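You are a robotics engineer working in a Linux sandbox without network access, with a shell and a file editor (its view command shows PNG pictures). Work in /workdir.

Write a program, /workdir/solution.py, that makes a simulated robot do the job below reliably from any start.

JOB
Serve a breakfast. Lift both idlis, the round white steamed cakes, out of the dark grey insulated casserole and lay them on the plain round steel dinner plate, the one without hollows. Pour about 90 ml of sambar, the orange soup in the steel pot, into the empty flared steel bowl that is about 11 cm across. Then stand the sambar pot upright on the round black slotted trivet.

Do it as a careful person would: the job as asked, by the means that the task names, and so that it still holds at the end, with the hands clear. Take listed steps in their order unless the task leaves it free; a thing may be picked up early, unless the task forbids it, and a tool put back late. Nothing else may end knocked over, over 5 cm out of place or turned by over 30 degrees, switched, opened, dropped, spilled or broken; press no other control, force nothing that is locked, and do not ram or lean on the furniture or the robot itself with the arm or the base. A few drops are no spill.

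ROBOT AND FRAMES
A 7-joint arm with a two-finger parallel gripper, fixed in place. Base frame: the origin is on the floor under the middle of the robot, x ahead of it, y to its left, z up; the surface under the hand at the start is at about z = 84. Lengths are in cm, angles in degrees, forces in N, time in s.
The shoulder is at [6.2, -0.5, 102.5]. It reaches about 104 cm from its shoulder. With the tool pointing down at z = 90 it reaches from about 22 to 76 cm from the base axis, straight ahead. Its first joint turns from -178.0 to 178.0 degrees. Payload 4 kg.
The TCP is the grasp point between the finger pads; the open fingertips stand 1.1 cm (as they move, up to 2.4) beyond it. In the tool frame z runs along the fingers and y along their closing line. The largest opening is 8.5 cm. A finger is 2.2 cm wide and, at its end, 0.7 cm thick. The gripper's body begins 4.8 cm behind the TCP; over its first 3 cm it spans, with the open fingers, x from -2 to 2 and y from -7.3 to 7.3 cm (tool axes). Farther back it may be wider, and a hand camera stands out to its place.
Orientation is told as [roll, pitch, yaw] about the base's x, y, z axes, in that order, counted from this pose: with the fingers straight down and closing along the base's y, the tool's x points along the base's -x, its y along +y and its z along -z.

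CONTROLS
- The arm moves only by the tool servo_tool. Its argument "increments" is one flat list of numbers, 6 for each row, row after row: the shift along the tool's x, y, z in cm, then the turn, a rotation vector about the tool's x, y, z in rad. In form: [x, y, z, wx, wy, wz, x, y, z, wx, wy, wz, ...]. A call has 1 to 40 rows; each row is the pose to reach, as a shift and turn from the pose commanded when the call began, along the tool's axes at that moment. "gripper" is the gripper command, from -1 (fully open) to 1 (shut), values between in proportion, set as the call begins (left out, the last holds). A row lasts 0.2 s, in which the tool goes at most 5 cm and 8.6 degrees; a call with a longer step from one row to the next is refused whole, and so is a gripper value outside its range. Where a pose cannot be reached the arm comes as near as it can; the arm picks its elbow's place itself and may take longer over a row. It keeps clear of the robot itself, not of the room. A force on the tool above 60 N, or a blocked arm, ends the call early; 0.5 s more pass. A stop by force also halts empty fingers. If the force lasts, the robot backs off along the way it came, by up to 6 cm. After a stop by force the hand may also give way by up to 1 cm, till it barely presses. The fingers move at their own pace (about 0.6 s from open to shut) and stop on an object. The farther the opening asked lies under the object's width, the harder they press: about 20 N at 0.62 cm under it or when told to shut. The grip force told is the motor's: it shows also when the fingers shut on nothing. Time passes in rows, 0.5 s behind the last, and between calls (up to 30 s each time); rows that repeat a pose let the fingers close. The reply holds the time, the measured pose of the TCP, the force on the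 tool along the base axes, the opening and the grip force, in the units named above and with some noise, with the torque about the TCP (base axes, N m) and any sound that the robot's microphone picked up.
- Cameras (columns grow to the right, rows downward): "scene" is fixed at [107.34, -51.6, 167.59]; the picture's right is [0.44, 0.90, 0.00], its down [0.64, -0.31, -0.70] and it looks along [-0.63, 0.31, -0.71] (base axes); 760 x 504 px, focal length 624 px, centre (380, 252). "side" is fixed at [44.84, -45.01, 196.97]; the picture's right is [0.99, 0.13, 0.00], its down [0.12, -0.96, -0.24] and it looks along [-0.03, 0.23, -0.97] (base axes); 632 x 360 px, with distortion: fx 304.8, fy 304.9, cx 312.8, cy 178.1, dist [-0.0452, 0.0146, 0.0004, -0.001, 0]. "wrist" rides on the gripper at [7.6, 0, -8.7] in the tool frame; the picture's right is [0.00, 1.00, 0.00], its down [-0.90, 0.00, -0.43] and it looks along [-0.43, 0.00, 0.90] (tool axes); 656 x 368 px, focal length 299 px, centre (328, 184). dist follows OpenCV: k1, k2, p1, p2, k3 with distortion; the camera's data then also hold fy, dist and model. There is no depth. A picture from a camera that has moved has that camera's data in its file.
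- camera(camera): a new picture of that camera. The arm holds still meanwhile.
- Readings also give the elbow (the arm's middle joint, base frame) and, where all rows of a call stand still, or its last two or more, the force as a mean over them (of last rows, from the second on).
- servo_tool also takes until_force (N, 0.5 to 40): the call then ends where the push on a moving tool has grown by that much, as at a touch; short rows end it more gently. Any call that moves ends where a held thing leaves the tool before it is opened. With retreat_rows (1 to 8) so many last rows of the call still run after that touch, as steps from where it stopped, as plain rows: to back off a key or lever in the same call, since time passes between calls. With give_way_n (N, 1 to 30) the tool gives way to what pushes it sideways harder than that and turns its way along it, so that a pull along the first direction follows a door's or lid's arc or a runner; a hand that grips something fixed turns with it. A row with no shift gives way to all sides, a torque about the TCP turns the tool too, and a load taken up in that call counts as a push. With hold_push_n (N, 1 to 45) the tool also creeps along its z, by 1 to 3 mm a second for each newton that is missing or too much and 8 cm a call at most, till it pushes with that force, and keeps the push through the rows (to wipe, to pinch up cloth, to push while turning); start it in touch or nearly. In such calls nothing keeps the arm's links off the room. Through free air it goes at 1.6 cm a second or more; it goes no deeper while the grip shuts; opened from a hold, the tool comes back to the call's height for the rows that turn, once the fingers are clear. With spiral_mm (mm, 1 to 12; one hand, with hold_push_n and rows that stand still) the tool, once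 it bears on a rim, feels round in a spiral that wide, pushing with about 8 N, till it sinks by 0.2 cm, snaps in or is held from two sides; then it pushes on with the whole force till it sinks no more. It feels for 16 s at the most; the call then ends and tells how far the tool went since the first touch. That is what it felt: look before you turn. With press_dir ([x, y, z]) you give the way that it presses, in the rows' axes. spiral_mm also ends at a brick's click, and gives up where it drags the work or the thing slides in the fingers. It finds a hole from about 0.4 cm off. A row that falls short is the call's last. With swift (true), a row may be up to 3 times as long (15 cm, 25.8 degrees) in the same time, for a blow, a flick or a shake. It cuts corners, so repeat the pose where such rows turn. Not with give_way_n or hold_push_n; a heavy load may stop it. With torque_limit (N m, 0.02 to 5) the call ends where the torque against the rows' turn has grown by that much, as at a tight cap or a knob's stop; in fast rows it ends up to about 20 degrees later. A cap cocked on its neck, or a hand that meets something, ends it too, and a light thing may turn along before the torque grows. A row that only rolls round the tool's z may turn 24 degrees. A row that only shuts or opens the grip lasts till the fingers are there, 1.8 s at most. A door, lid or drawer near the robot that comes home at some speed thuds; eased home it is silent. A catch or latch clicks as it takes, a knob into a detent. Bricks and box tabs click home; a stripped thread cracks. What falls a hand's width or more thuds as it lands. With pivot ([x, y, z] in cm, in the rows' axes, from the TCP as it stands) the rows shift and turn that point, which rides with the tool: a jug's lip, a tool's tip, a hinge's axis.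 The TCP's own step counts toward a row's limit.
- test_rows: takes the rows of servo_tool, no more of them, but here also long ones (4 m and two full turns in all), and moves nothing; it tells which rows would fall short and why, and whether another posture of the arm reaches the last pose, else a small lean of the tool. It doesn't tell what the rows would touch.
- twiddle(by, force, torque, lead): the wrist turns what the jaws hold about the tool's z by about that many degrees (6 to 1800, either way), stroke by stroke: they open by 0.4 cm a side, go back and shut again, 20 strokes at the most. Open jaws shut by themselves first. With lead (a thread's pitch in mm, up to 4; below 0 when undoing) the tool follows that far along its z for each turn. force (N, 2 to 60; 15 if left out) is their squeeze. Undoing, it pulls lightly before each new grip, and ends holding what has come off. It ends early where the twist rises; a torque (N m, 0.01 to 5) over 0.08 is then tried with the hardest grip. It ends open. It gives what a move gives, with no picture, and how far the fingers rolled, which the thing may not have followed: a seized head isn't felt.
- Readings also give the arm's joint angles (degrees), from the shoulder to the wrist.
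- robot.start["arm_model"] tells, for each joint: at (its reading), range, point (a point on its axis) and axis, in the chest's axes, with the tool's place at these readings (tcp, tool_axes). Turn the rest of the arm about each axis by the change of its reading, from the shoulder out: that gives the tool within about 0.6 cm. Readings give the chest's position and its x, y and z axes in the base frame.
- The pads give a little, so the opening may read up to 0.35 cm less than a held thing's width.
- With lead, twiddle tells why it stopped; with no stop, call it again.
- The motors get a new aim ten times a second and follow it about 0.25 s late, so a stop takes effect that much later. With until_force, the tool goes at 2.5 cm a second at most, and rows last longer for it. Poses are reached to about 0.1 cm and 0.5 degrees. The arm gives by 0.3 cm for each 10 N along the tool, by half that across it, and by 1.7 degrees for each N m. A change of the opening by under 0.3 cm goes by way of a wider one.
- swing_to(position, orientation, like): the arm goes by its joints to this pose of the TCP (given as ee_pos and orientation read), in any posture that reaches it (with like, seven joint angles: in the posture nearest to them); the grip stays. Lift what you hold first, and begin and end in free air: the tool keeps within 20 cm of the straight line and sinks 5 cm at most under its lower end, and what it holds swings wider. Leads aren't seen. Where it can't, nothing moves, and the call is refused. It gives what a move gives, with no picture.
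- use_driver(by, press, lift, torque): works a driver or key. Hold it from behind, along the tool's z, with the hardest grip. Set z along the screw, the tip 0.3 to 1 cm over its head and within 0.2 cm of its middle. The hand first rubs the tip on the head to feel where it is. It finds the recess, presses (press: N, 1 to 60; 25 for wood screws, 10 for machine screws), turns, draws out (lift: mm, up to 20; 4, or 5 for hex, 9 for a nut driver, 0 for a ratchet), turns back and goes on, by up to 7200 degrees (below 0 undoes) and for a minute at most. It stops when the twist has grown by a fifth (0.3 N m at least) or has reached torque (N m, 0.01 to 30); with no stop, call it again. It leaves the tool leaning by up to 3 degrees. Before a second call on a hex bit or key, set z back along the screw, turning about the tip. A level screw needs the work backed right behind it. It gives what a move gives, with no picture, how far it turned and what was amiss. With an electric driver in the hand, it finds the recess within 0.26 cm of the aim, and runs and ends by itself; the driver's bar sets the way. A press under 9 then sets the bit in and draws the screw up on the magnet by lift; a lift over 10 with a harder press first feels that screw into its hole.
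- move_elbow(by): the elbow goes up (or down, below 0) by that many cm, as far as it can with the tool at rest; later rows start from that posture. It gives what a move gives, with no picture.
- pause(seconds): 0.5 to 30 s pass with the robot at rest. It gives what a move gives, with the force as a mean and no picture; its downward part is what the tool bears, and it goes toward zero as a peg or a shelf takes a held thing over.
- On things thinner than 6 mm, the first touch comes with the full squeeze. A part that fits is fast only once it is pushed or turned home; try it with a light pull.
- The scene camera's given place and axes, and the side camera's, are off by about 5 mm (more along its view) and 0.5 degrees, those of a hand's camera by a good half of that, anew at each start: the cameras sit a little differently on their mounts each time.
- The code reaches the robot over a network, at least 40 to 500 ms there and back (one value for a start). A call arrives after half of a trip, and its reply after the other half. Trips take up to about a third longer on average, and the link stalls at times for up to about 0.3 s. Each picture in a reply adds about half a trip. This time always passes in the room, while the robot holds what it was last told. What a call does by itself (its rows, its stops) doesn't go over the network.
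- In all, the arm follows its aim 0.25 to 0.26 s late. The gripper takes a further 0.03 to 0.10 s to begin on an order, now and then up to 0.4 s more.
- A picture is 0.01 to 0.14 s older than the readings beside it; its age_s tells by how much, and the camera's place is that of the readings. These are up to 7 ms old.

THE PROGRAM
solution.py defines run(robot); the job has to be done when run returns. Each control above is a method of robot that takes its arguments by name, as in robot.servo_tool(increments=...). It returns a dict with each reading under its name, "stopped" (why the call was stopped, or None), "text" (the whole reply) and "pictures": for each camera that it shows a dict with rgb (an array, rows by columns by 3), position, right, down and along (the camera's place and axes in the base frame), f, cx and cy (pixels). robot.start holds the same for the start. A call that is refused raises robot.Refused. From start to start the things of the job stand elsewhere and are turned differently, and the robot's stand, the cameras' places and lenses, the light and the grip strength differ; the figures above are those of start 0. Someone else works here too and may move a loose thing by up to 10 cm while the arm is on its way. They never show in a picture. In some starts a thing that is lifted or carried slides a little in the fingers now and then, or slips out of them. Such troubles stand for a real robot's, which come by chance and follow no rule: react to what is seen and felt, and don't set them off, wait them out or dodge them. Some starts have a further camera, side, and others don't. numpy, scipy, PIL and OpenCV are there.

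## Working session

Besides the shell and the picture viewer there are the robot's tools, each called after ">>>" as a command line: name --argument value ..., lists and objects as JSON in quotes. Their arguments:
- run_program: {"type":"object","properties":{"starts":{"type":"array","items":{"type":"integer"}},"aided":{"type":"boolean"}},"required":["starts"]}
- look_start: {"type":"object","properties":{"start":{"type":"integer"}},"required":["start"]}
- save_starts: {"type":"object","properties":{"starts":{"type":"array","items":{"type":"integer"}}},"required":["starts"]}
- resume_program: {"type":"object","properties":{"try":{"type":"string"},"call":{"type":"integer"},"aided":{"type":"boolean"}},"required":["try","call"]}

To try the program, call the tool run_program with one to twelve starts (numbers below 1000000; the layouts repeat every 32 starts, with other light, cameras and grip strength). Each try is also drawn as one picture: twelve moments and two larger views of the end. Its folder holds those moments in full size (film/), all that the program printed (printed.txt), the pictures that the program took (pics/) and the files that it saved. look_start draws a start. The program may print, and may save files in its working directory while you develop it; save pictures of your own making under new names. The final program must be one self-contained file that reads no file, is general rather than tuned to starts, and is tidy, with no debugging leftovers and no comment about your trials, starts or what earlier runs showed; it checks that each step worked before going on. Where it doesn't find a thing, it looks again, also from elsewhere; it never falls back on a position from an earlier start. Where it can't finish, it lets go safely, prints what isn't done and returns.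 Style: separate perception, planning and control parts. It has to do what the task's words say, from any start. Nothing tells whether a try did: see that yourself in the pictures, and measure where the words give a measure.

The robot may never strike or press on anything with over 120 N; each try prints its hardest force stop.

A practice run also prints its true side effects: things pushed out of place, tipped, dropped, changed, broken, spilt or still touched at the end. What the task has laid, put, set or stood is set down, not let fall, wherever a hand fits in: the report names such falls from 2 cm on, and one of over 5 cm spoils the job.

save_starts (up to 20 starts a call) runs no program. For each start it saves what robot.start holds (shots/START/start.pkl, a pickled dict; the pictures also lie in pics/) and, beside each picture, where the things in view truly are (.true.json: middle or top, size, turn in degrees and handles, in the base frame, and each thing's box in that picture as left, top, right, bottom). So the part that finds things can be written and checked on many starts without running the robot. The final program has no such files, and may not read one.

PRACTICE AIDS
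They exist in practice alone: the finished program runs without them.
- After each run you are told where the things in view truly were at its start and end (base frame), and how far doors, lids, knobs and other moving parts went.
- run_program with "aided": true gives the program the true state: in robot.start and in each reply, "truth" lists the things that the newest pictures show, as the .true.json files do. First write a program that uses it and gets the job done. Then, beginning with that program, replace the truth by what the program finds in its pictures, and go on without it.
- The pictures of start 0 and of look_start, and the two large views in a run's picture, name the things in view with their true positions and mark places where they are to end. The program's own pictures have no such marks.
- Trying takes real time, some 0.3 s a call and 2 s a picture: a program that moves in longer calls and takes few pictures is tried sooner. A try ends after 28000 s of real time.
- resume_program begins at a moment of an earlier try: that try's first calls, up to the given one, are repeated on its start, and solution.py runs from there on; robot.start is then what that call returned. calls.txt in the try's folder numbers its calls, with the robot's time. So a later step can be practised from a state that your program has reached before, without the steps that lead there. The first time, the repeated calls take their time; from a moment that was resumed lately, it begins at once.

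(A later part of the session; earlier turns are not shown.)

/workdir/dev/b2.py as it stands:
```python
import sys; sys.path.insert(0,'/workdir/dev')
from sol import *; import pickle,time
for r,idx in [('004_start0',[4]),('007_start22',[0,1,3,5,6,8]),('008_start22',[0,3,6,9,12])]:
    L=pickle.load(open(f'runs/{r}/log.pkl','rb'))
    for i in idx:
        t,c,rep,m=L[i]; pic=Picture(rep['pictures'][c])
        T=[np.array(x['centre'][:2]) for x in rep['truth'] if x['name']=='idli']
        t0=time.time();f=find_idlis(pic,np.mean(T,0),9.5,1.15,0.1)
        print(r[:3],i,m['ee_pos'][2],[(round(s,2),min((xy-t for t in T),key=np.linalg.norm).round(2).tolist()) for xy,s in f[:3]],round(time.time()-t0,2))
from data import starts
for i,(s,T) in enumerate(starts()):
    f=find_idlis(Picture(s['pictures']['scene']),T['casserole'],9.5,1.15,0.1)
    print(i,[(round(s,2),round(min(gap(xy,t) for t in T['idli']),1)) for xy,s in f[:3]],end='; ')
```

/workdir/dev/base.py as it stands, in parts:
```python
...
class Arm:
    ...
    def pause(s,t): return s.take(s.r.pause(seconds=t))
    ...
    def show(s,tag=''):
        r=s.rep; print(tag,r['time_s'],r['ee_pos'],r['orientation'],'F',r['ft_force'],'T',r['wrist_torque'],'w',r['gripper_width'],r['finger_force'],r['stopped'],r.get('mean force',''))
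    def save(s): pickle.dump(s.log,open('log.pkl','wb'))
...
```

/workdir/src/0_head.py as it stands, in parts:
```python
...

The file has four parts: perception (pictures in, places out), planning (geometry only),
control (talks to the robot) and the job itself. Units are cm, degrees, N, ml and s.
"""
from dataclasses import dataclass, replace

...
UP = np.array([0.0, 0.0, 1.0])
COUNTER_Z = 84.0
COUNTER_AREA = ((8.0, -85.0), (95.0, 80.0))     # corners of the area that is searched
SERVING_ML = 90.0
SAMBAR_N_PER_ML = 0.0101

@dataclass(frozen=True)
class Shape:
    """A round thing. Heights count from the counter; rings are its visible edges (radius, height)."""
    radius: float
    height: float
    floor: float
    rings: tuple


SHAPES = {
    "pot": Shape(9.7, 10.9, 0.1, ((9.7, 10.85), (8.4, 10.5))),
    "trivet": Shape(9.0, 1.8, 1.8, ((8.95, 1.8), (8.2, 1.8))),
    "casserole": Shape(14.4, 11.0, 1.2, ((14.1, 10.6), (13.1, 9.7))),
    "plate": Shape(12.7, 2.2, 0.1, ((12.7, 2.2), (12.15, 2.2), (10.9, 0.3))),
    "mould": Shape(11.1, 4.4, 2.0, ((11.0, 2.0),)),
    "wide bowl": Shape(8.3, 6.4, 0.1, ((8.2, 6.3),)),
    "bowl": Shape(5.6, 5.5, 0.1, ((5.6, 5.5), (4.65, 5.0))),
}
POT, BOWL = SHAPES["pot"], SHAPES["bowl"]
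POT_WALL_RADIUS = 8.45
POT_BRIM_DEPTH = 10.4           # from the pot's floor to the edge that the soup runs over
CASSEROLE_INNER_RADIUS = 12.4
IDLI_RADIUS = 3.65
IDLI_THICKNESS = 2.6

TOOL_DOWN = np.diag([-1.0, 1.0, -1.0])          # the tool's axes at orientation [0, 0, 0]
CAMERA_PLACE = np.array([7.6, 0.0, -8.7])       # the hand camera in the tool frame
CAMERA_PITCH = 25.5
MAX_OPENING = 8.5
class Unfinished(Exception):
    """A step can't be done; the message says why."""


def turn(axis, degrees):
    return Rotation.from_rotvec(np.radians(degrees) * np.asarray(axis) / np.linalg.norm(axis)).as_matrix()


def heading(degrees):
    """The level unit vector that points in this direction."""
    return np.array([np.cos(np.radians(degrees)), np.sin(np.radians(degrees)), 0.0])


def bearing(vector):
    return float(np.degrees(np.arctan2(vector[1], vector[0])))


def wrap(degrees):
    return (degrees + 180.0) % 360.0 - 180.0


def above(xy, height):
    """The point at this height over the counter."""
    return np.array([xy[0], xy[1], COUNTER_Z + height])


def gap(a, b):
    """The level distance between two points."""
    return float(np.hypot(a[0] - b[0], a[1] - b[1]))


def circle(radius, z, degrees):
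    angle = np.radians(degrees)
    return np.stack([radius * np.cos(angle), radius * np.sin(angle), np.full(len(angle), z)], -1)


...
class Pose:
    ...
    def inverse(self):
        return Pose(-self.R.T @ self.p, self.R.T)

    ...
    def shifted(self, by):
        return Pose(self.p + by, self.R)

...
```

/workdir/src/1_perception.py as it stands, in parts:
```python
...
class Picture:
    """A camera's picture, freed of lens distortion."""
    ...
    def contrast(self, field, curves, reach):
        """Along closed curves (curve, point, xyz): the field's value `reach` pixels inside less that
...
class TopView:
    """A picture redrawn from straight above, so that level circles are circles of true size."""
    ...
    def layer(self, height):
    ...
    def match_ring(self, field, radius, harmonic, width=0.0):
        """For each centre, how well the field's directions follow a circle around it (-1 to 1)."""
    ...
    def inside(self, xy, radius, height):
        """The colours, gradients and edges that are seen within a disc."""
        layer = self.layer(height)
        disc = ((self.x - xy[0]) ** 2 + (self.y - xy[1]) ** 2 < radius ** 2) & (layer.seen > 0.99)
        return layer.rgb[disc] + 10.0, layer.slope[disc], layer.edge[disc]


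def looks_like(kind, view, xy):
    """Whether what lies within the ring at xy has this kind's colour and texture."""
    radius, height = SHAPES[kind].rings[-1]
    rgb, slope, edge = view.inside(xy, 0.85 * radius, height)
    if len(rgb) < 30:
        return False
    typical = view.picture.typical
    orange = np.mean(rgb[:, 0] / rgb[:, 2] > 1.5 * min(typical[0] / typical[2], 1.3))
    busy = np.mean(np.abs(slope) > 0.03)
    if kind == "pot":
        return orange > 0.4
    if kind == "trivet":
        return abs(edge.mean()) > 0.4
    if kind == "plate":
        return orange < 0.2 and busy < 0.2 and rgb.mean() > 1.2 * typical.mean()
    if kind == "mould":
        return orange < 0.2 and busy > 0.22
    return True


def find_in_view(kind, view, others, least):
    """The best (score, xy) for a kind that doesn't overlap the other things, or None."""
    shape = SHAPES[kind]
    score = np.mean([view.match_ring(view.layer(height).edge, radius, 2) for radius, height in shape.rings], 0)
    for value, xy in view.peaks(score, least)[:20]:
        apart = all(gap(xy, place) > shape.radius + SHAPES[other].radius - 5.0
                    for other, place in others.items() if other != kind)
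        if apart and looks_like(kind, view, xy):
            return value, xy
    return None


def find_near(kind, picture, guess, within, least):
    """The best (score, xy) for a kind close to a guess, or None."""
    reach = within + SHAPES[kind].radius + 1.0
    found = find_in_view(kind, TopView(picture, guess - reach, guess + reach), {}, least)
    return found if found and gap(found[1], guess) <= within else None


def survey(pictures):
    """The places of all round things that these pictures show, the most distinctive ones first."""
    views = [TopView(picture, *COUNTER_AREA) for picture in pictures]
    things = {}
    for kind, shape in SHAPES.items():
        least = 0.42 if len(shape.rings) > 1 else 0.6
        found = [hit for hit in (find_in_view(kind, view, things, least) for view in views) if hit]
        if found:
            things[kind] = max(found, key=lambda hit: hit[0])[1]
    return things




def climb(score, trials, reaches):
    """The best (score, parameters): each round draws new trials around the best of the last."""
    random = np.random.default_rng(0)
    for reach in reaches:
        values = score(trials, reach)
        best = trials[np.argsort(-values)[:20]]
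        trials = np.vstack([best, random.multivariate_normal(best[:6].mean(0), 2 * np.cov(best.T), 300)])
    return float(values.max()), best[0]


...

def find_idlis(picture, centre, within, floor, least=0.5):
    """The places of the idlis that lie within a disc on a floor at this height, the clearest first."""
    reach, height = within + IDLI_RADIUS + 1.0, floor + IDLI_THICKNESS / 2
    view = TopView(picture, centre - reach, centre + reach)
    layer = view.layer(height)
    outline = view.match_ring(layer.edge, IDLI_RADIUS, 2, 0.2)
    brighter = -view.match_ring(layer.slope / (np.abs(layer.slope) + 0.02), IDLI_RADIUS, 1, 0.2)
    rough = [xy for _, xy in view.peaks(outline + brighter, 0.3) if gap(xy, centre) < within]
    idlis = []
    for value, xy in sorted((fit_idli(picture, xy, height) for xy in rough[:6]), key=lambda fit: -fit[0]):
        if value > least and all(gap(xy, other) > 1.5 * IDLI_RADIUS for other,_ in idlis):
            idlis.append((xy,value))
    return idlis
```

View /workdir/dev/t.jpg

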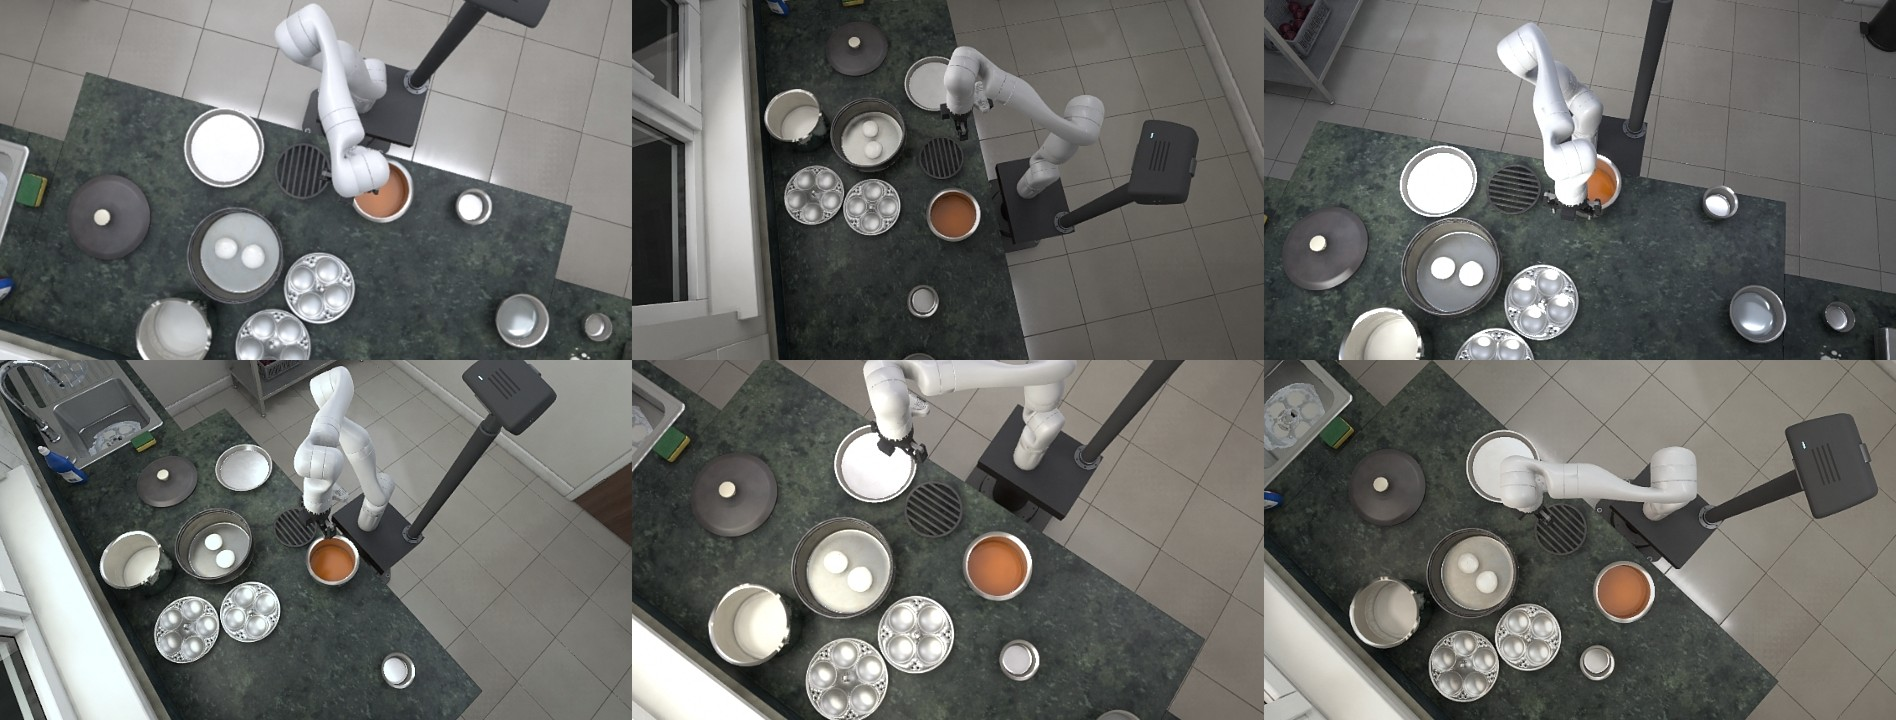

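```bash
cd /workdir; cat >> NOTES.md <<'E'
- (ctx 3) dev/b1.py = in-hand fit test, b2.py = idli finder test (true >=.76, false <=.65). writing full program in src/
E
python3 - <<'E'
s=open('src/0_head.py').read()
old=s[s.index("@dataclass(frozen=True)\nclass Shape"):s.index("TOOL_DOWN =")]
new='''@dataclass(frozen=True)
class Shape:
    """A round thing. Heights count from what it stands on."""
    radius: float
    height: float
    rings: tuple = ()       # its visible edges as (radius, height)
    floor: float = 0.0      # the height at which things lie in it or on it
    hollow: float = 0.0     # the radius within which the hand may go down to that floor


SHAPES = {
    "pot": Shape(9.7, 10.9, ((9.7, 10.85), (8.4, 10.5))),
    "trivet": Shape(9.0, 1.8, ((8.95, 1.8), (8.2, 1.8)), floor=1.8),
    "casserole": Shape(14.4, 11.0, ((14.1, 10.6), (13.1, 9.7)), floor=1.15, hollow=12.4),
    "plate": Shape(12.7, 2.2, ((12.7, 2.2), (12.15, 2.2), (10.9, 0.3)), floor=0.1, hollow=10.6),
    "mould": Shape(11.1, 4.4, ((11.0, 2.0),)),
    "wide bowl": Shape(8.3, 6.4, ((8.2, 6.3),)),
    "bowl": Shape(5.6, 5.5, ((5.6, 5.5), (4.65, 5.0))),
}
POT, BOWL, PLATE, CASSEROLE, TRIVET = (SHAPES[kind] for kind in ("pot", "bowl", "plate", "casserole", "trivet"))
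POT_WALL_RADIUS = 8.45
BOWL_PROFILE = ((0.1, 0.45, 0.9, 5.1), (3.7, 4.05, 4.2, 4.68))      # heights and inner radii
IDLI_RADIUS = 3.65
IDLI_THICKNESS = 2.6
IDLI_COUNT = 2

SHOULDER = np.array([6.0, 0.0, 102.5])
'''
s=s.replace(old,new)
s=s.replace("from dataclasses import dataclass, replace","from dataclasses import dataclass")
s=s.replace('''    """A step can't be done; the message says why."""
''','''    """A step can't be done; the message says why."""


class Disturbed(Exception):
    """A thing has slipped or moved, so the step has to begin again."""
''')
open('src/0_head.py','w').write(s)

s=open('src/1_perception.py').read()
s=s.replace('''def looks_like(kind, view, xy):''','''def looks_like(kind, view, xy, base):''')
s=s.replace("view.inside(xy, 0.85 * radius, height)","view.inside(xy, 0.85 * radius, base + height)")
s=s.replace('''def find_in_view(kind, view, others, least):
    """The best (score, xy) for a kind that doesn't overlap the other things, or None."""
    shape = SHAPES[kind]
    score = np.mean([view.match_ring(view.layer(height).edge, radius, 2) for radius, height in shape.rings], 0)
''','''def find_in_view(kind, view, others, least, base=0.0):
    """The best (score, xy) for a kind that stands at this height clear of the others, or None."""
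    shape = SHAPES[kind]
    score = np.mean([view.match_ring(view.layer(base + height).edge, radius, 2)
                     for radius, height in shape.rings], 0)
''')
s=s.replace("looks_like(kind, view, xy):\n            return value","looks_like(kind, view, xy, base):\n            return value")
s=s.replace("def find_near(kind, picture, guess, within, least):","def find_near(kind, picture, guess, within, least, base=0.0):")
s=s.replace("guess + reach), {}, least)","guess + reach), {}, least, base)")
s=s.replace("def find_idlis(picture, centre, within, floor, least=0.5):","def find_idlis(picture, centre, within, floor, least=0.68):")
s=s.replace('''for other,_ in idlis):
            idlis.append((xy,value))''','''for other in idlis):
            idlis.append(xy)''')
s+='''

def soup_in_bowl(picture, xy):
    """The volume of soup in the bowl at xy, from how high its edge stands under the bowl's rim."""
    rgb = TopView(picture, xy - 4.0, xy + 4.0).inside(xy, 3.0, 1.0)[0]
    if len(rgb) == 0 or np.median(rgb[:, 0] / rgb[:, 2]) < 1.4:
        return 0.0
    unit = circle(1.0, 0.0, np.arange(0, 360, 3))

    def edge(curves, reach):
        return np.tanh(np.abs(picture.contrast(picture.brightness, curves, reach)[0]) / 0.3).mean(1)

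    def rim_score(shifts, reach):
        return sum(edge(radius * unit + above(xy, height) + shifts[:, None], reach) for radius, height in BOWL.rings)

    shift = climb(rim_score, np.random.default_rng(0).normal(0.0, [0.15, 0.15, 0.5], (400, 3)), (2, 1.5, 1, 1, 1))[1]
    levels = np.arange(0.1, 4.3, 0.02)
    radii = np.interp(levels, *BOWL_PROFILE)
    curves = radii[:, None, None] * unit + above(xy, 0.0) + shift + levels[:, None, None] * UP
    return float(np.sum(np.pi * radii[:np.argmax(edge(curves, 1.0))] ** 2) * 0.02)


def slipped_by(slips):
    """The pot's shifts and turns for rows of (slide down, shift, swing, sag, twist) about the pinch."""
    pinch = np.array([-POT_WALL_RADIUS, 0.0, POT.height - 3.0])
    turns = Rotation.from_rotvec(np.radians(slips[:, 2:])).as_matrix()
    return pinch - turns @ pinch + np.outer(slips[:, 1], [1.0, 0.0, 0.0]) - np.outer(slips[:, 0], UP), turns


def fit_held_pot(picture, expected, offset, slides):
    """The (score, slip) that lays the pot's flange best on the hand camera's picture.

    The slip counts from the expected pose, less the camera's own offset; each of the slides starts a search."""
    def flange(slips, reach):
        shifts, turns = slipped_by(slips + offset)
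        total = 0.0
        for ring, inner in zip(POT.rings, (False, True)):
            curves = expected.place(circle(*ring, np.arange(0, 360, 3)) @ turns.transpose(0, 2, 1) + shifts[:, None])
            step, length = picture.contrast(picture.redness if inner else picture.brightness, curves, reach)
            edge = np.tanh(step / 0.3) if inner else 0.6 * np.tanh(np.abs(step) / 0.15)
            total = total + ((edge - 0.2) * np.minimum(length, 20.0)).sum(1)
        return total

    def likely(slides_down):
        """The mean and the spread of the other four numbers: a pot that slides far also sags."""
        sag = np.interp(slides_down, [0.0, 1.5, 4.0], [0.0, 2.0, 12.0])[:, None]
        return sag * [0.0, 0.0, 1.0, 0.0], [0.25, 2.0, 1.5, 3.0] + sag * [0.04, 0.5, 0.7, 0.3]

    def score(slips, reach):
        mean, spread = likely(slips[:, 0])
        return flange(slips, reach) - 3.0 * (((slips[:, 1:] - mean) / spread) ** 2).sum(1)

    random, fits = np.random.default_rng(0), []
    for slide in slides:
        down = random.normal(slide, 0.3 + 0.15 * slide, 800)
        trials = np.column_stack([down, random.normal(*likely(down))])
        fits.append(climb(score, trials, (12, 9, 7, 5, 4, 3, 2.5, 2, 2, 2, 2)))
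    return max(fits, key=lambda fit: fit[0])
'''
open('src/1_perception.py','w').write(s)
E
cat > src/2_planning.py <<'E'


# ----------------------------------------------------------------------------------------------
# Planning
# ----------------------------------------------------------------------------------------------

WRIST_BEHIND_TCP = 31.0
WRIST_RANGE = (33.0, 72.3)      # comfortable distances of the wrist from the shoulder
ROW_TIME = 0.2
TRAVEL_HEIGHT = 16.0            # a TCP height at which the hand and an idli clear all vessels
IDLI_GRIP_HEIGHT = 2.2          # the TCP over the floor that the idli lies on
POT_GRIP_DEPTH = 4.1
POT_GRIP_LEAN = 11.0            # the pads take the wall at this angle, so that the pot hangs level
POT_CLEARANCE = 2.5
LIP_BEFORE_CENTRE = ((0.0, 35.0), (6.2, 2.0))       # tilts, and how far the lip stays from the bowl's centre

OPEN_HAND = np.array([(x, side * y, z) for side in (-1, 1) for x, y, z in (
    (-1.1, 4.3, 1.1), (1.1, 4.3, 1.1), (-1.1, 5.6, 0.5), (1.1, 5.6, 0.5), (-2.0, 7.3, -3.0), (2.0, 7.3, -3.0),
    (-2.0, 7.3, -7.0), (2.0, 7.3, -7.0), (10.5, 2.5, -7.0), (8.0, 2.5, -6.5), (-6.0, 2.5, -8.0))])
POT_HULL = np.vstack([np.zeros((1, 3))] + [circle(radius, z, np.arange(0, 360, 10)) for radius, z in (
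    (POT_WALL_RADIUS, 0.0), (POT_WALL_RADIUS, 3.5), (POT_WALL_RADIUS, 7.0), (POT.radius, POT.height))])


def azimuth(point):
    return bearing(point[:2] - SHOULDER[:2])


def hand_pose(point, spin=0.0, pitch=0.0):
    """Fingers down. With no spin the camera is on the outer side; pitch tips the fingers toward it."""
    return Pose(point, turn(UP, azimuth(point) + 180.0 + spin) @ TOOL_DOWN @ turn([0, 1, 0], pitch))


def in_reach(pose):
    return WRIST_RANGE[0] <= np.linalg.norm(pose.place([0.0, 0.0, -WRIST_BEHIND_TCP]) - SHOULDER) <= WRIST_RANGE[1]


def stretched(pose):
    """The pose with the fingers leaned outward as far as it takes to reach it."""
    leaned = (Pose(pose.p, turn(heading(azimuth(pose.p) + 90.0), -lean) @ pose.R) for lean in range(30))
    return next((candidate for candidate in leaned if in_reach(candidate)), pose)


def coordinates(pose):
    """Radius, azimuth, height, spin and lean vector: straight lines in these keep the joints in range."""
    _, _, z, w = Rotation.from_matrix(pose.R @ TOOL_DOWN).as_quat()
    yaw = 2 * np.degrees(np.arctan2(z, w))
    lean = Rotation.from_matrix(TOOL_DOWN @ turn(UP, -yaw) @ pose.R).as_rotvec()
    return np.array([gap(pose.p, SHOULDER), azimuth(pose.p), pose.p[2],
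                     wrap(yaw - azimuth(pose.p) - 180.0), *np.degrees(lean)])


def from_coordinates(values):
    radius, angle, z, spin = values[:4]
    point = SHOULDER + radius * heading(angle) + (z - SHOULDER[2]) * UP
    return Pose(point, hand_pose(point, spin).R @ Rotation.from_rotvec(np.radians(values[4:])).as_matrix())


def path(start, end, speed):
    """Rows from one pose to another, eased in and out; speed is in cm/s, with 2 degrees counting as 1 cm."""
    first = coordinates(start)
    change = coordinates(end) - first
    shift = np.linalg.norm([change[0], change[2], np.radians(change[1]) * (first[0] + max(change[0], 0.0))])
    angle = np.hypot(change[1] + change[3], np.linalg.norm(change[4:]))
    count = max(int(np.ceil(max(shift, angle / 2) / speed / ROW_TIME)), 3)
    shares = np.arange(1, count + 1) / count
    return [from_coordinates(first + change * share ** 2 * (3 - 2 * share)) for share in shares]


def viewpoint(target, distance, spin=0.0):
    """A tool pose from which the hand camera looks at the target, as steeply as the arm allows."""
    sight = np.array([-np.sin(np.radians(CAMERA_PITCH)), 0.0, np.cos(np.radians(CAMERA_PITCH))])
    for pitch in (22.0, 15.0, 8.0, 0.0, 30.0, 38.0, 46.0):
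        axes = hand_pose(target, spin, pitch).R
        pose = Pose(target - axes @ (CAMERA_PLACE + distance * sight), axes)
        if in_reach(pose) and gap(pose.place([0.0, 0.0, -WRIST_BEHIND_TCP]), SHOULDER) > 18.0:
            break
    return Pose(np.array([*pose.p[:2], max(pose.p[2], COUNTER_Z + TRAVEL_HEIGHT)]), pose.R)


def clearance(points, obstacles):
    """The least distance of the points from upright cylinders or rings, given as (xy, shape)."""
    least = np.inf
    for xy, shape in obstacles:
        radii = np.linalg.norm(points[:, :2] - xy, axis=1)
        beside = np.maximum(radii - shape.radius, shape.hollow - radii)
        least = min(least, np.maximum(beside, points[:, 2] - COUNTER_Z - shape.height).min())
    return least


def floor_at(xy, places):
    """The height of what a thing at xy lies on."""
    return max([SHAPES[kind].floor for kind, place in places.items() if gap(xy, place) < SHAPES[kind].radius],
               default=0.0)


def raised(pose, height):
    """The tool pose straight over this one with the TCP at that height."""
    return stretched(Pose(above(pose.p, height), pose.R))


def idli_hand_pose(xy, places, other_idlis):
    """The pose in which the open hand stands around an idli at xy with the most room, or None."""
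    floor = floor_at(xy, places)
    obstacles = [(place, SHAPES[kind]) for kind, place in places.items() if kind != "trivet"]
    obstacles += [(place, Shape(IDLI_RADIUS + 0.1, floor + IDLI_THICKNESS)) for place in other_idlis]
    options = []
    for spin in range(-130, 131, 10):
        for pitch in (0, 3, 6, 9, 12, 16, 20, -5, -10, -15):
            pose = hand_pose(above(xy, floor + IDLI_GRIP_HEIGHT), spin, pitch)
            if in_reach(pose):
                way = (pose, raised(pose, floor + 6.0), raised(pose, floor + 10.0))
                room = clearance(np.vstack([step.place(OPEN_HAND) for step in way]), obstacles)
                options.append((min(room, 1.2) - 0.03 * abs(pitch) - 0.002 * abs(spin), room, pose))
    _, room, pose = max(options, key=lambda option: option[0], default=(0, -np.inf, None))
    return pose if room > -0.3 else None


def spot_on_plate(plate, served):
    """Where the next idli goes: beside the plate's centre, opposite to one that lies there."""
    away = bearing(plate - served[0]) if served else azimuth(plate)
    spot = plate + 4.4 * heading(away)[:2]
    if served and gap(spot, served[0]) < 2 * IDLI_RADIUS + 0.8:
        spot = served[0] + (2 * IDLI_RADIUS + 0.8) * heading(away)[:2]
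    return spot


def standing_pot(xy, facing, base):
    """A pot's pose: its origin is the middle of its underside, its x runs from the hand to the lip."""
    return Pose(above(xy, base), turn(UP, facing))


def pot_grip():
    """The pot's pose in the tool frame, with its wall deep between the pads."""
    axes = turn([0, 1, 0], -POT_GRIP_LEAN) @ turn(UP, 90.0) @ TOOL_DOWN
    return Pose(np.array([-8.9, 0.0, POT.height - 0.3]) + POT_GRIP_DEPTH * axes[:, 2], axes).inverse()


def standing_facing(xy, base, places, liked):
    """The facing, near the one liked, at which the hand has room at a pot that stands at xy, or None."""
    obstacles = [(place, SHAPES[kind]) for kind, place in places.items() if kind not in ("pot", "trivet", "plate")]
    options = []
    for facing in azimuth(xy) + np.arange(10.0, 171.0, 10.0):
        hand = standing_pot(xy, facing, base) @ pot_grip().inverse()
        if in_reach(hand) and in_reach(hand @ Pose(-11.0 * UP, np.eye(3))):
            room = clearance(hand.place(OPEN_HAND), obstacles)
            options.append((min(room, 1.5) - 0.005 * abs(wrap(facing - liked)), facing))
    return max(options, default=(0, None))[1]


def hovering(pot, places):
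    """The pot's pose moved up or down, till it just clears the counter and the things under it."""
    points = pot.place(POT_HULL)
    ground = np.zeros(len(points))
    for kind, xy in places.items():
        if kind != "pot":
            over = np.linalg.norm(points[:, :2] - xy, axis=1) < SHAPES[kind].radius + 1.2
            ground[over] = np.maximum(ground[over], SHAPES[kind].height)
    return pot.shifted(np.max(COUNTER_Z + ground + POT_CLEARANCE - points[:, 2]) * UP)


def carrying_leg(pot, xy, facing, places, length=12.0):
    """The pot's poses for the next stretch of the way to xy, and whether that stretch is the last."""
    here = bearing(pot.R[:, 0])
    swing = wrap(facing - azimuth(xy) - 90.0) - wrap(here - azimuth(pot.p) - 90.0) + azimuth(xy) - azimuth(pot.p)
    share = 1.0 / max(np.ceil(gap(pot.p, xy) / length), np.ceil(abs(swing) / 35.0), 1.0)
    steps = [standing_pot(pot.p[:2] + (xy - pot.p[:2]) * t, here + swing * t, 0.0) for t in np.linspace(0, share, 9)]
    lift = max(hovering(step, places).p[2] for step in steps) - COUNTER_Z
    poses = [steps[-1].shifted(lift * UP)]
    if pot.p[2] < COUNTER_Z + lift - 0.5:
        poses.insert(0, steps[0].shifted(lift * UP))
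    return poses, share == 1.0


def free_spot(xy, toward, places):
    """The first place on the way from xy toward a known free one at which the pot can stand."""
    for share in np.linspace(0.0, 1.0, 30):
        spot = xy + (toward - xy) * share
        if all(gap(spot, place) > SHAPES[kind].radius + POT.radius for kind, place in places.items() if kind != "pot"):
            break
    return spot


def pouring_pose(places, facing, tilt):
    """The pot's pose at this tilt: low over the counter, its wall clear of the bowl, its lip over it."""
    lip = np.array([POT.radius, 0.0, POT.height])
    axes = turn(UP, facing) @ turn([0, 1, 0], tilt)
    aim = above(places["bowl"], 0.0) - np.interp(tilt, *LIP_BEFORE_CENTRE) * heading(facing)
    pot = hovering(Pose(aim - axes @ lip, axes), {kind: xy for kind, xy in places.items() if kind != "bowl"})
    return pot.shifted(max(COUNTER_Z + BOWL.height + 2.3 - pot.place(lip)[2], 0.0) * UP)


def pouring_facings(places):
    """The directions in which the arm may pour, the best first: low, near the pot and across the arm."""
    options = []
    for offset in range(50, 141, 5):
        facing = azimuth(places["bowl"]) + offset
        pots = [pouring_pose(places, facing, tilt) for tilt in (0, 20, 40, 58)]
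        if all(in_reach(pot @ pot_grip().inverse()) for pot in pots):
            lifts = [pot.place(POT_HULL)[:, 2].min() - COUNTER_Z - POT_CLEARANCE for pot in pots]
            options.append((lifts[0] + 3 * lifts[-1] + 0.1 * gap(pots[0].p, places["pot"])
                            + 0.05 * abs(offset - 85), facing))
    return [facing for _, facing in sorted(options)]
E
cat > src/3_control.py <<'E'


# ----------------------------------------------------------------------------------------------
# Control
# ----------------------------------------------------------------------------------------------

FREE_SPEED = 13.0
CARRY_SPEED = 6.0
TOUCH_FORCE = 6.0
WEIGHING_NOISE = 0.16           # N, of the mean force over one second


class Arm:
    """Moves, grips and senses; pose and reply always hold the newest readings."""

    def __init__(self, robot):
        self.robot = robot
        self.read(robot.start)

    def read(self, reply):
        self.reply = reply
        axes = Rotation.from_euler("xyz", reply["orientation"], degrees=True).as_matrix() @ TOOL_DOWN
        self.pose = Pose(np.array(reply["ee_pos"], float), axes)

    def increments(self, poses):
        steps = [self.pose.inverse() @ pose for pose in poses]
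        return [float(value) for step in steps for value in (*step.p, *Rotation.from_matrix(step.R).as_rotvec())]

    def follow(self, poses, **options):
        """Runs through the poses; false if it was stopped or fell short."""
        for first in range(0, len(poses), 37):
            part = poses[first:first + 37]
            self.read(self.robot.servo_tool(increments=self.increments(part + part[-1:] * 3), **options))
            if self.reply["stopped"] or np.linalg.norm(self.pose.p - part[-1].p) > 1.5:
                return False
        return True

    def move(self, *goals, speed=FREE_SPEED, **options):
        starts = (self.pose,) + goals[:-1]
        return self.follow([row for start, goal in zip(starts, goals) for row in path(start, goal, speed)], **options)

    def feel(self, goal, speed=2.0):
        """Moves gently; false if it touched something on the way."""
        return self.move(goal, speed=speed, until_force=TOUCH_FORCE)

    def rise(self, height=TRAVEL_HEIGHT, speed=FREE_SPEED):
        return self.pose.p[2] > COUNTER_Z + height - 0.5 or self.move(raised(self.pose, height), speed=speed)

    def travel(self, goal):
        """Takes the empty hand over the vessels to a pose; by the joints, if rows don't get it there."""
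        self.rise()
        if not self.move(goal):
            self.swing(goal)

    def swing(self, goal):
        """Goes to a pose in the posture with the elbow up, which leaves the most room in all joints."""
        self.rise(TRAVEL_HEIGHT + 15.0)
        orientation = Rotation.from_matrix(goal.R @ TOOL_DOWN).as_euler("xyz", degrees=True)
        self.read(self.robot.swing_to(position=goal.p.tolist(), orientation=orientation.tolist(),
                                      like=[azimuth(goal.p), 20.0, 0.0, 80.0, 0.0, 80.0, 0.0]))

    def reaches(self, poses):
        return not self.robot.test_rows(increments=self.increments(poses))["would fall short"]

    def grip(self, opening):
        self.read(self.robot.servo_tool(increments=[0.0] * 18, gripper=1.0 - 2.0 * opening / MAX_OPENING))

    def weigh(self, seconds):
        """The mean load on the hand."""
        parts, loads = int(np.ceil(seconds / 30.0)), []
        for _ in range(parts):
            self.read(self.robot.pause(seconds=seconds / parts))
            loads.append(-self.reply["mean force"][2])
        return float(np.mean(loads))

    def picture(self, camera="wrist"):
        return Picture(self.robot.camera(camera=camera)["pictures"][camera])


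class Counter:
    """Keeps track of where the things on the counter are."""

    def __init__(self, arm):
        self.arm = arm
        start = arm.robot.start["pictures"]
        self.fixed_cameras = [camera for camera in start if camera != "wrist"]
        self.places = survey([Picture(start[camera]) for camera in self.fixed_cameras])
        self.sightings = {}     # (kind, fixed camera): where that camera last saw it

    def overlook(self, xy):
        """Looks down on the surroundings of xy from high up, and notes what stands there."""
        self.arm.travel(viewpoint(above(xy, 0.0), 52.0))
        picture = self.arm.picture()
        self.places.update(survey([picture], self.places))
        return picture

    def search(self, kind):
        """Looks for a thing all over the counter, with the hand camera and the fixed ones."""
        self.places.pop(kind, None)
        for angle in (0.0, 45.0, -45.0, 70.0, -70.0):
            self.overlook(SHOULDER[:2] + 48.0 * heading(angle)[:2])
            if kind not in self.places:
                pictures = [self.arm.picture(camera) for camera in self.fixed_cameras]
                self.places = {**survey(pictures, self.places), **self.places}
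            if kind in self.places:
                return
        raise Unfinished(f"the {kind} is nowhere to be seen")

    def spot(self, kind, picture, least=0.4):
        """Notes where a close picture shows the thing, and tells how far off that is; inf if it doesn't show it."""
        guess = self.places[kind]
        bases = (0.0, TRIVET.height) if kind == "pot" else (0.0,)
        hits = [hit for hit in (find_near(kind, picture, guess, 13.0, least, base) for base in bases) if hit]
        if not hits:
            return np.inf
        self.places[kind] = max(hits, key=lambda hit: hit[0])[1]
        return gap(self.places[kind], guess)

    def look_at(self, kind):
        """Finds the thing anew from close above, and returns that picture."""
        shape, misses = SHAPES[kind], 0
        for _ in range(7):
            if kind not in self.places or misses == 3:
                self.search(kind)
                misses = 0
            distance = max(2.6 * shape.radius, 22.0) + 7.0 * misses
            self.arm.travel(viewpoint(above(self.places[kind], shape.height), distance, (0, 30, -30)[misses]))
            picture = self.arm.picture()
            off = self.spot(kind, picture)
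            if off < 3.0:
                return picture
            misses += off == np.inf
        raise Unfinished(f"the {kind} can't be seen from close by")

    def has_moved(self, kind):
        """Whether the fixed cameras show that the thing has left its place; None if it is hidden from them."""
        place, verdict = self.places[kind], None
        for camera in self.fixed_cameras:
            picture, before = self.arm.picture(camera), self.sightings.get((kind, camera), place)
            before = before if gap(before, place) < 3.0 else place
            if find_near(kind, picture, before, 1.8, 0.35):
                return False
            hit = find_near(kind, picture, place, 13.0, 0.45)
            if hit:
                self.sightings[kind, camera] = self.places[kind] = hit[1]
                verdict = True
        return verdict


class IdliServer:
    """Takes the idlis from the casserole to the plate."""

    OPENING = 4.9       # squeezes an idli by a third, which holds it and leaves it whole

    def __init__(self, arm, counter):
        self.arm, self.counter = arm, counter

    def idlis_in(self, kind, expected):
        """The idlis in a vessel; it looks from other sides too while it sees fewer than expected."""
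        shape, most = SHAPES[kind], []
        picture = self.counter.look_at(kind)
        for spin in (40.0, -40.0, None):
            found = find_idlis(picture, self.counter.places[kind], shape.hollow - 2.0, shape.floor)[:IDLI_COUNT]
            most = max(found, most, key=len)
            if len(most) >= expected or spin is None:
                return most
            self.arm.travel(viewpoint(above(self.counter.places[kind], shape.floor), 30.0, spin))
            picture = self.arm.picture()

    def stray_idlis(self):
        """The idlis that lie between the casserole and the plate."""
        places = self.counter.places
        for share in (0.55, 0.3, 0.8):
            centre = places["casserole"] + (places["plate"] - places["casserole"]) * share
            self.arm.travel(viewpoint(above(centre, 0.0), 36.0))
            found = [xy for xy in find_idlis(self.arm.picture(), centre, 22.0, 0.0, least=0.8)
                     if all(gap(xy, place) > SHAPES[kind].radius for kind, place in places.items() if kind != "trivet")]
            if found:
                return found
        return []

    def holds(self):
        return self.arm.reply["finger_force"] > 0.4

    def pick(self, xy, others):
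        """Grips the idli at xy and lifts it; false if it wasn't there or didn't come along."""
        places = self.counter.places
        floor, pose = floor_at(xy, places), idli_hand_pose(xy, places, others)
        if pose is None:
            return False
        self.arm.grip(MAX_OPENING)
        self.arm.travel(raised(pose, TRAVEL_HEIGHT))
        for height in (floor + 6.5, floor + IDLI_GRIP_HEIGHT):
            seen = find_idlis(self.arm.picture(), xy, 1.8, floor, least=0.6)
            if not seen:
                return False
            xy = seen[0]
            if not self.arm.feel(raised(Pose(above(xy, 0.0), pose.R), height)):
                return False
        self.arm.grip(self.OPENING)
        return self.holds() and self.arm.rise(speed=CARRY_SPEED) and self.holds()

    def lay(self, served):
        """Lays the idli in the hand on the plate; false if it was lost on the way."""
        places = self.counter.places
        for _ in range(4):
            before = places["plate"]
            pose = idli_hand_pose(spot_on_plate(before, served), places, served)
            if pose is None:
                raise Unfinished("the hand has no room over the plate")
            if not (self.arm.move(raised(pose, TRAVEL_HEIGHT), speed=1.5 * CARRY_SPEED) and self.holds()):
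                return False
            picture = self.arm.picture()
            off = self.counter.spot("plate", picture, least=0.3)
            if off < 1.5 or (off == np.inf and not self.counter.has_moved("plate")):
                break
            served = [xy + places["plate"] - before for xy in served]
        self.arm.move(raised(pose, PLATE.floor + 6.5), speed=CARRY_SPEED)
        self.arm.feel(pose.shifted(0.2 * UP))
        held = self.holds()
        self.arm.grip(MAX_OPENING - 0.5)
        return held

    def serve(self):
        served = []
        for _ in range(4 * IDLI_COUNT):
            waiting = self.idlis_in("casserole", IDLI_COUNT - len(served))
            if not waiting:
                served = self.idlis_in("plate", IDLI_COUNT)
                waiting = self.stray_idlis() if len(served) < IDLI_COUNT else []
            if waiting:
                waiting.sort(key=lambda xy: gap(xy, SHOULDER))
                if self.pick(waiting[0], waiting[1:]):
                    self.lay(served)
                elif self.arm.reply["gripper_width"] < MAX_OPENING - 1.0:
                    self.arm.grip(MAX_OPENING)
                self.arm.rise(speed=CARRY_SPEED)
                served = self.idlis_in("plate", len(served) + 1)
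            if len(served) == IDLI_COUNT:
                return
        raise Unfinished(f"only {len(served)} of them could be seen on the plate")


class PotHandler:
    """Carries and tips the pot by its wall, and watches how it sits in the fingers."""

    OPENING = 4.25
    LONGEST_SLIDE = 1.4
    DRY_TILT = 40.0         # nothing runs out yet
    STEEPEST_TILT = 72.0
    ML_PER_DEGREE = 23.0

    def __init__(self, arm, counter):
        self.arm, self.counter = arm, counter
        self.holding = False
        self.home = None            # where it was last picked up
        self.first_grip = None      # the pot's pose in the tool frame as the fingers shut
        self.offset = np.zeros(5)   # the slip that the hand camera showed then
        self.slip = np.zeros(5)
        self.served = 0.0

    @property
    def grip(self):
        shifts, turns = slipped_by(self.slip[None])
        return self.first_grip @ Pose(shifts[0], turns[0])

    @property
    def pose(self):
        return self.arm.pose @ self.grip

    def hand_for(self, pot):
        return pot @ self.grip.inverse()

    def move(self, *pots, speed=CARRY_SPEED):
        return self.arm.move(*map(self.hand_for, pots), speed=speed)

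    def check_hold(self):
        """Notes how the pot sits in the fingers now; false if it has slid too far to go on."""
        if self.arm.reply["gripper_width"] < 0.15 or (self.arm.reply["mean force"][2] > -3.0 and self.arm.weigh(1.0) < 3.0
                                                      and self.arm.reply["finger_force"] < 5.0):
            self.let_go()
            raise Disturbed("the pot slipped out")
        _, self.slip = fit_held_pot(self.arm.picture(), self.arm.pose @ self.first_grip, self.offset,
                                    (max(self.slip[0], 0.0), self.slip[0] + 0.8, 2.5, 4.5))
        return self.slip[0] < self.LONGEST_SLIDE and np.abs(self.slip[2:4]).max() < 8.0

    def advance(self, *pots):
        arrived = self.move(*pots)
        if not (self.check_hold() and arrived):
            raise Disturbed("the pot slid in the fingers or met something")

    def pick_up(self, liked_facing):
        places = self.counter.places
        self.counter.look_at("pot")
        self.arm.grip(self.OPENING)
        for drawn_back in (10.0, 0.0):
            base = floor_at(places["pot"], {"trivet": places["trivet"]})
            facing = standing_facing(places["pot"], base, places, liked_facing)
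            if facing is None:
                raise Unfinished("the pot is out of reach")
            hand = standing_pot(places["pot"], facing, base) @ pot_grip().inverse()
            if drawn_back:
                self.arm.travel(hand @ Pose(-drawn_back * UP, np.eye(3)))
                if self.counter.spot("pot", self.arm.picture(), least=0.3) > 1.5:
                    raise Disturbed("the pot has moved")
            elif not self.arm.feel(hand):
                self.let_go()
                raise Disturbed("the fingers met the pot's rim")
        self.arm.grip(0.0)
        self.holding, self.home = True, places["pot"]
        self.first_grip, self.slip = pot_grip(), np.zeros(5)
        score, self.offset = fit_held_pot(self.arm.picture(), self.pose, np.zeros(5), (0.0, 0.8))
        if not (0.4 < self.arm.reply["gripper_width"] < 2.0 and score > 100.0 and abs(self.offset[0]) < 1.6):
            self.let_go()
            raise Disturbed("the fingers missed the pot's wall")
        self.advance(self.pose.shifted(POT_CLEARANCE * UP))

    def carry(self, xy, facing, goal=None):
        """Carries the pot level and low to xy, and watches that the thing it goes to stays in its place."""
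        last = False
        while not last:
            pots, last = carrying_leg(self.pose, xy, facing, self.counter.places)
            if goal and self.counter.has_moved(goal):
                raise Disturbed(f"the {goal} has moved")
            self.advance(*pots)

    def let_go(self):
        self.arm.grip(self.OPENING)
        self.holding = False
        self.arm.move(stretched(self.arm.pose @ Pose(-10.0 * UP, np.eye(3))), speed=CARRY_SPEED)

    def lower(self, xy, facing, base):
        """Stands the pot on what lies at this height under it, and lets go once that bears it."""
        self.move(standing_pot(xy, facing, base + 1.2))
        self.arm.move(self.hand_for(standing_pot(xy, facing, base - 1.5)), speed=0.8, until_force=TOUCH_FORCE)
        for _ in range(12):
            if self.arm.weigh(0.5) < 3.0:
                break
            self.arm.move(self.arm.pose.shifted(-0.2 * UP))
        self.counter.places["pot"] = self.pose.p[:2]
        self.let_go()

    def put_down(self):
        """Stands the pot on the nearest free part of the counter, if it is in the hand."""
        if not self.holding:
            return
        places, facing = self.counter.places, bearing(self.pose.R[:, 0])
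        self.move(hovering(standing_pot(self.pose.p, facing, 0.0), places))
        spot, last = free_spot(self.pose.p[:2], self.home, places), False
        while not last:
            pots, last = carrying_leg(self.pose, spot, facing, places)
            last = not self.move(*pots) or last
        self.lower(spot, facing, floor_at(spot, {"trivet": places["trivet"]}))

    def tip(self, facing, tilt):
        """Brings the pot to this tilt at the bowl."""
        count = int(np.ceil(abs(tilt - self.pose.tilt) / 14.0))
        for step in np.linspace(self.pose.tilt, tilt, count + 1)[1:]:
            self.advance(pouring_pose(self.counter.places, facing, step))

    def meter(self, facing):
        """Tips the pot on in ever smaller steps, till it has lost the weight of the missing soup."""
        wanted, tilt = SERVING_ML - self.served, self.DRY_TILT
        full, poured, doubt = self.arm.weigh(50.0), 0.0, 0.0
        while poured < wanted - 3.0:
            flowing = poured > 15.0
            step = float(np.clip(0.7 * (wanted - poured) / self.ML_PER_DEGREE, 0.15, 1.7))
            tilt += step
            if tilt > self.STEEPEST_TILT:
                raise Unfinished("no more sambar runs out of the pot")
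            if not self.move(pouring_pose(self.counter.places, facing, tilt), speed=1.0):
                raise Disturbed("the pot met something")
            self.arm.weigh(5.0 if flowing else 1.5)
            seconds = 20.0 if flowing else 4.0
            weighed = (full - self.arm.weigh(seconds)) / SAMBAR_N_PER_ML
            noise = (WEIGHING_NOISE / SAMBAR_N_PER_ML) ** 2 / seconds
            expected = poured + self.ML_PER_DEGREE * step
            doubt = doubt + (0.4 * self.ML_PER_DEGREE * step) ** 2 if flowing else 1e6
            trust = doubt / (doubt + noise)
            poured, doubt = expected + trust * (weighed - expected), doubt * (1.0 - trust)
            print(f"tilt {tilt:.2f} true {self.pose.tilt:.2f} weighed {weighed:.0f} poured {poured:.0f}")  # DEV
        self.served += poured

    def pour(self, facings):
        places = self.counter.places
        for facing in facings:
            if self.arm.reaches([self.hand_for(pouring_pose(places, facing, tilt)) for tilt in (0, 20, 40, 58)]):
                break
        else:
            raise Unfinished("the arm can't pour where the bowl stands")
        self.carry(pouring_pose(places, facing, 0.0).p[:2], facing, "bowl")
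        if self.counter.has_moved("bowl"):
            raise Disturbed("the bowl has moved")
        try:
            self.tip(facing, self.DRY_TILT)
            self.meter(facing)
        finally:
            if self.holding:
                count = int(np.ceil(self.pose.tilt / 7.0))
                tilts = np.linspace(self.pose.tilt, 0.0, 5 * count + 1)[1:]
                self.arm.follow([self.hand_for(pouring_pose(places, facing, tilt)) for tilt in tilts])
        if not self.check_hold():
            raise Disturbed("the pot slid in the fingers")

    def stand_on_trivet(self):
        places = self.counter.places
        facing = standing_facing(places["trivet"], TRIVET.height, places, azimuth(places["trivet"]) + 90.0)
        if facing is None:
            raise Unfinished("the trivet is out of reach")
        self.carry(places["trivet"], facing, "trivet")
        self.lower(places["trivet"], facing, TRIVET.height)
E
cat > src/4_task.py <<'E'


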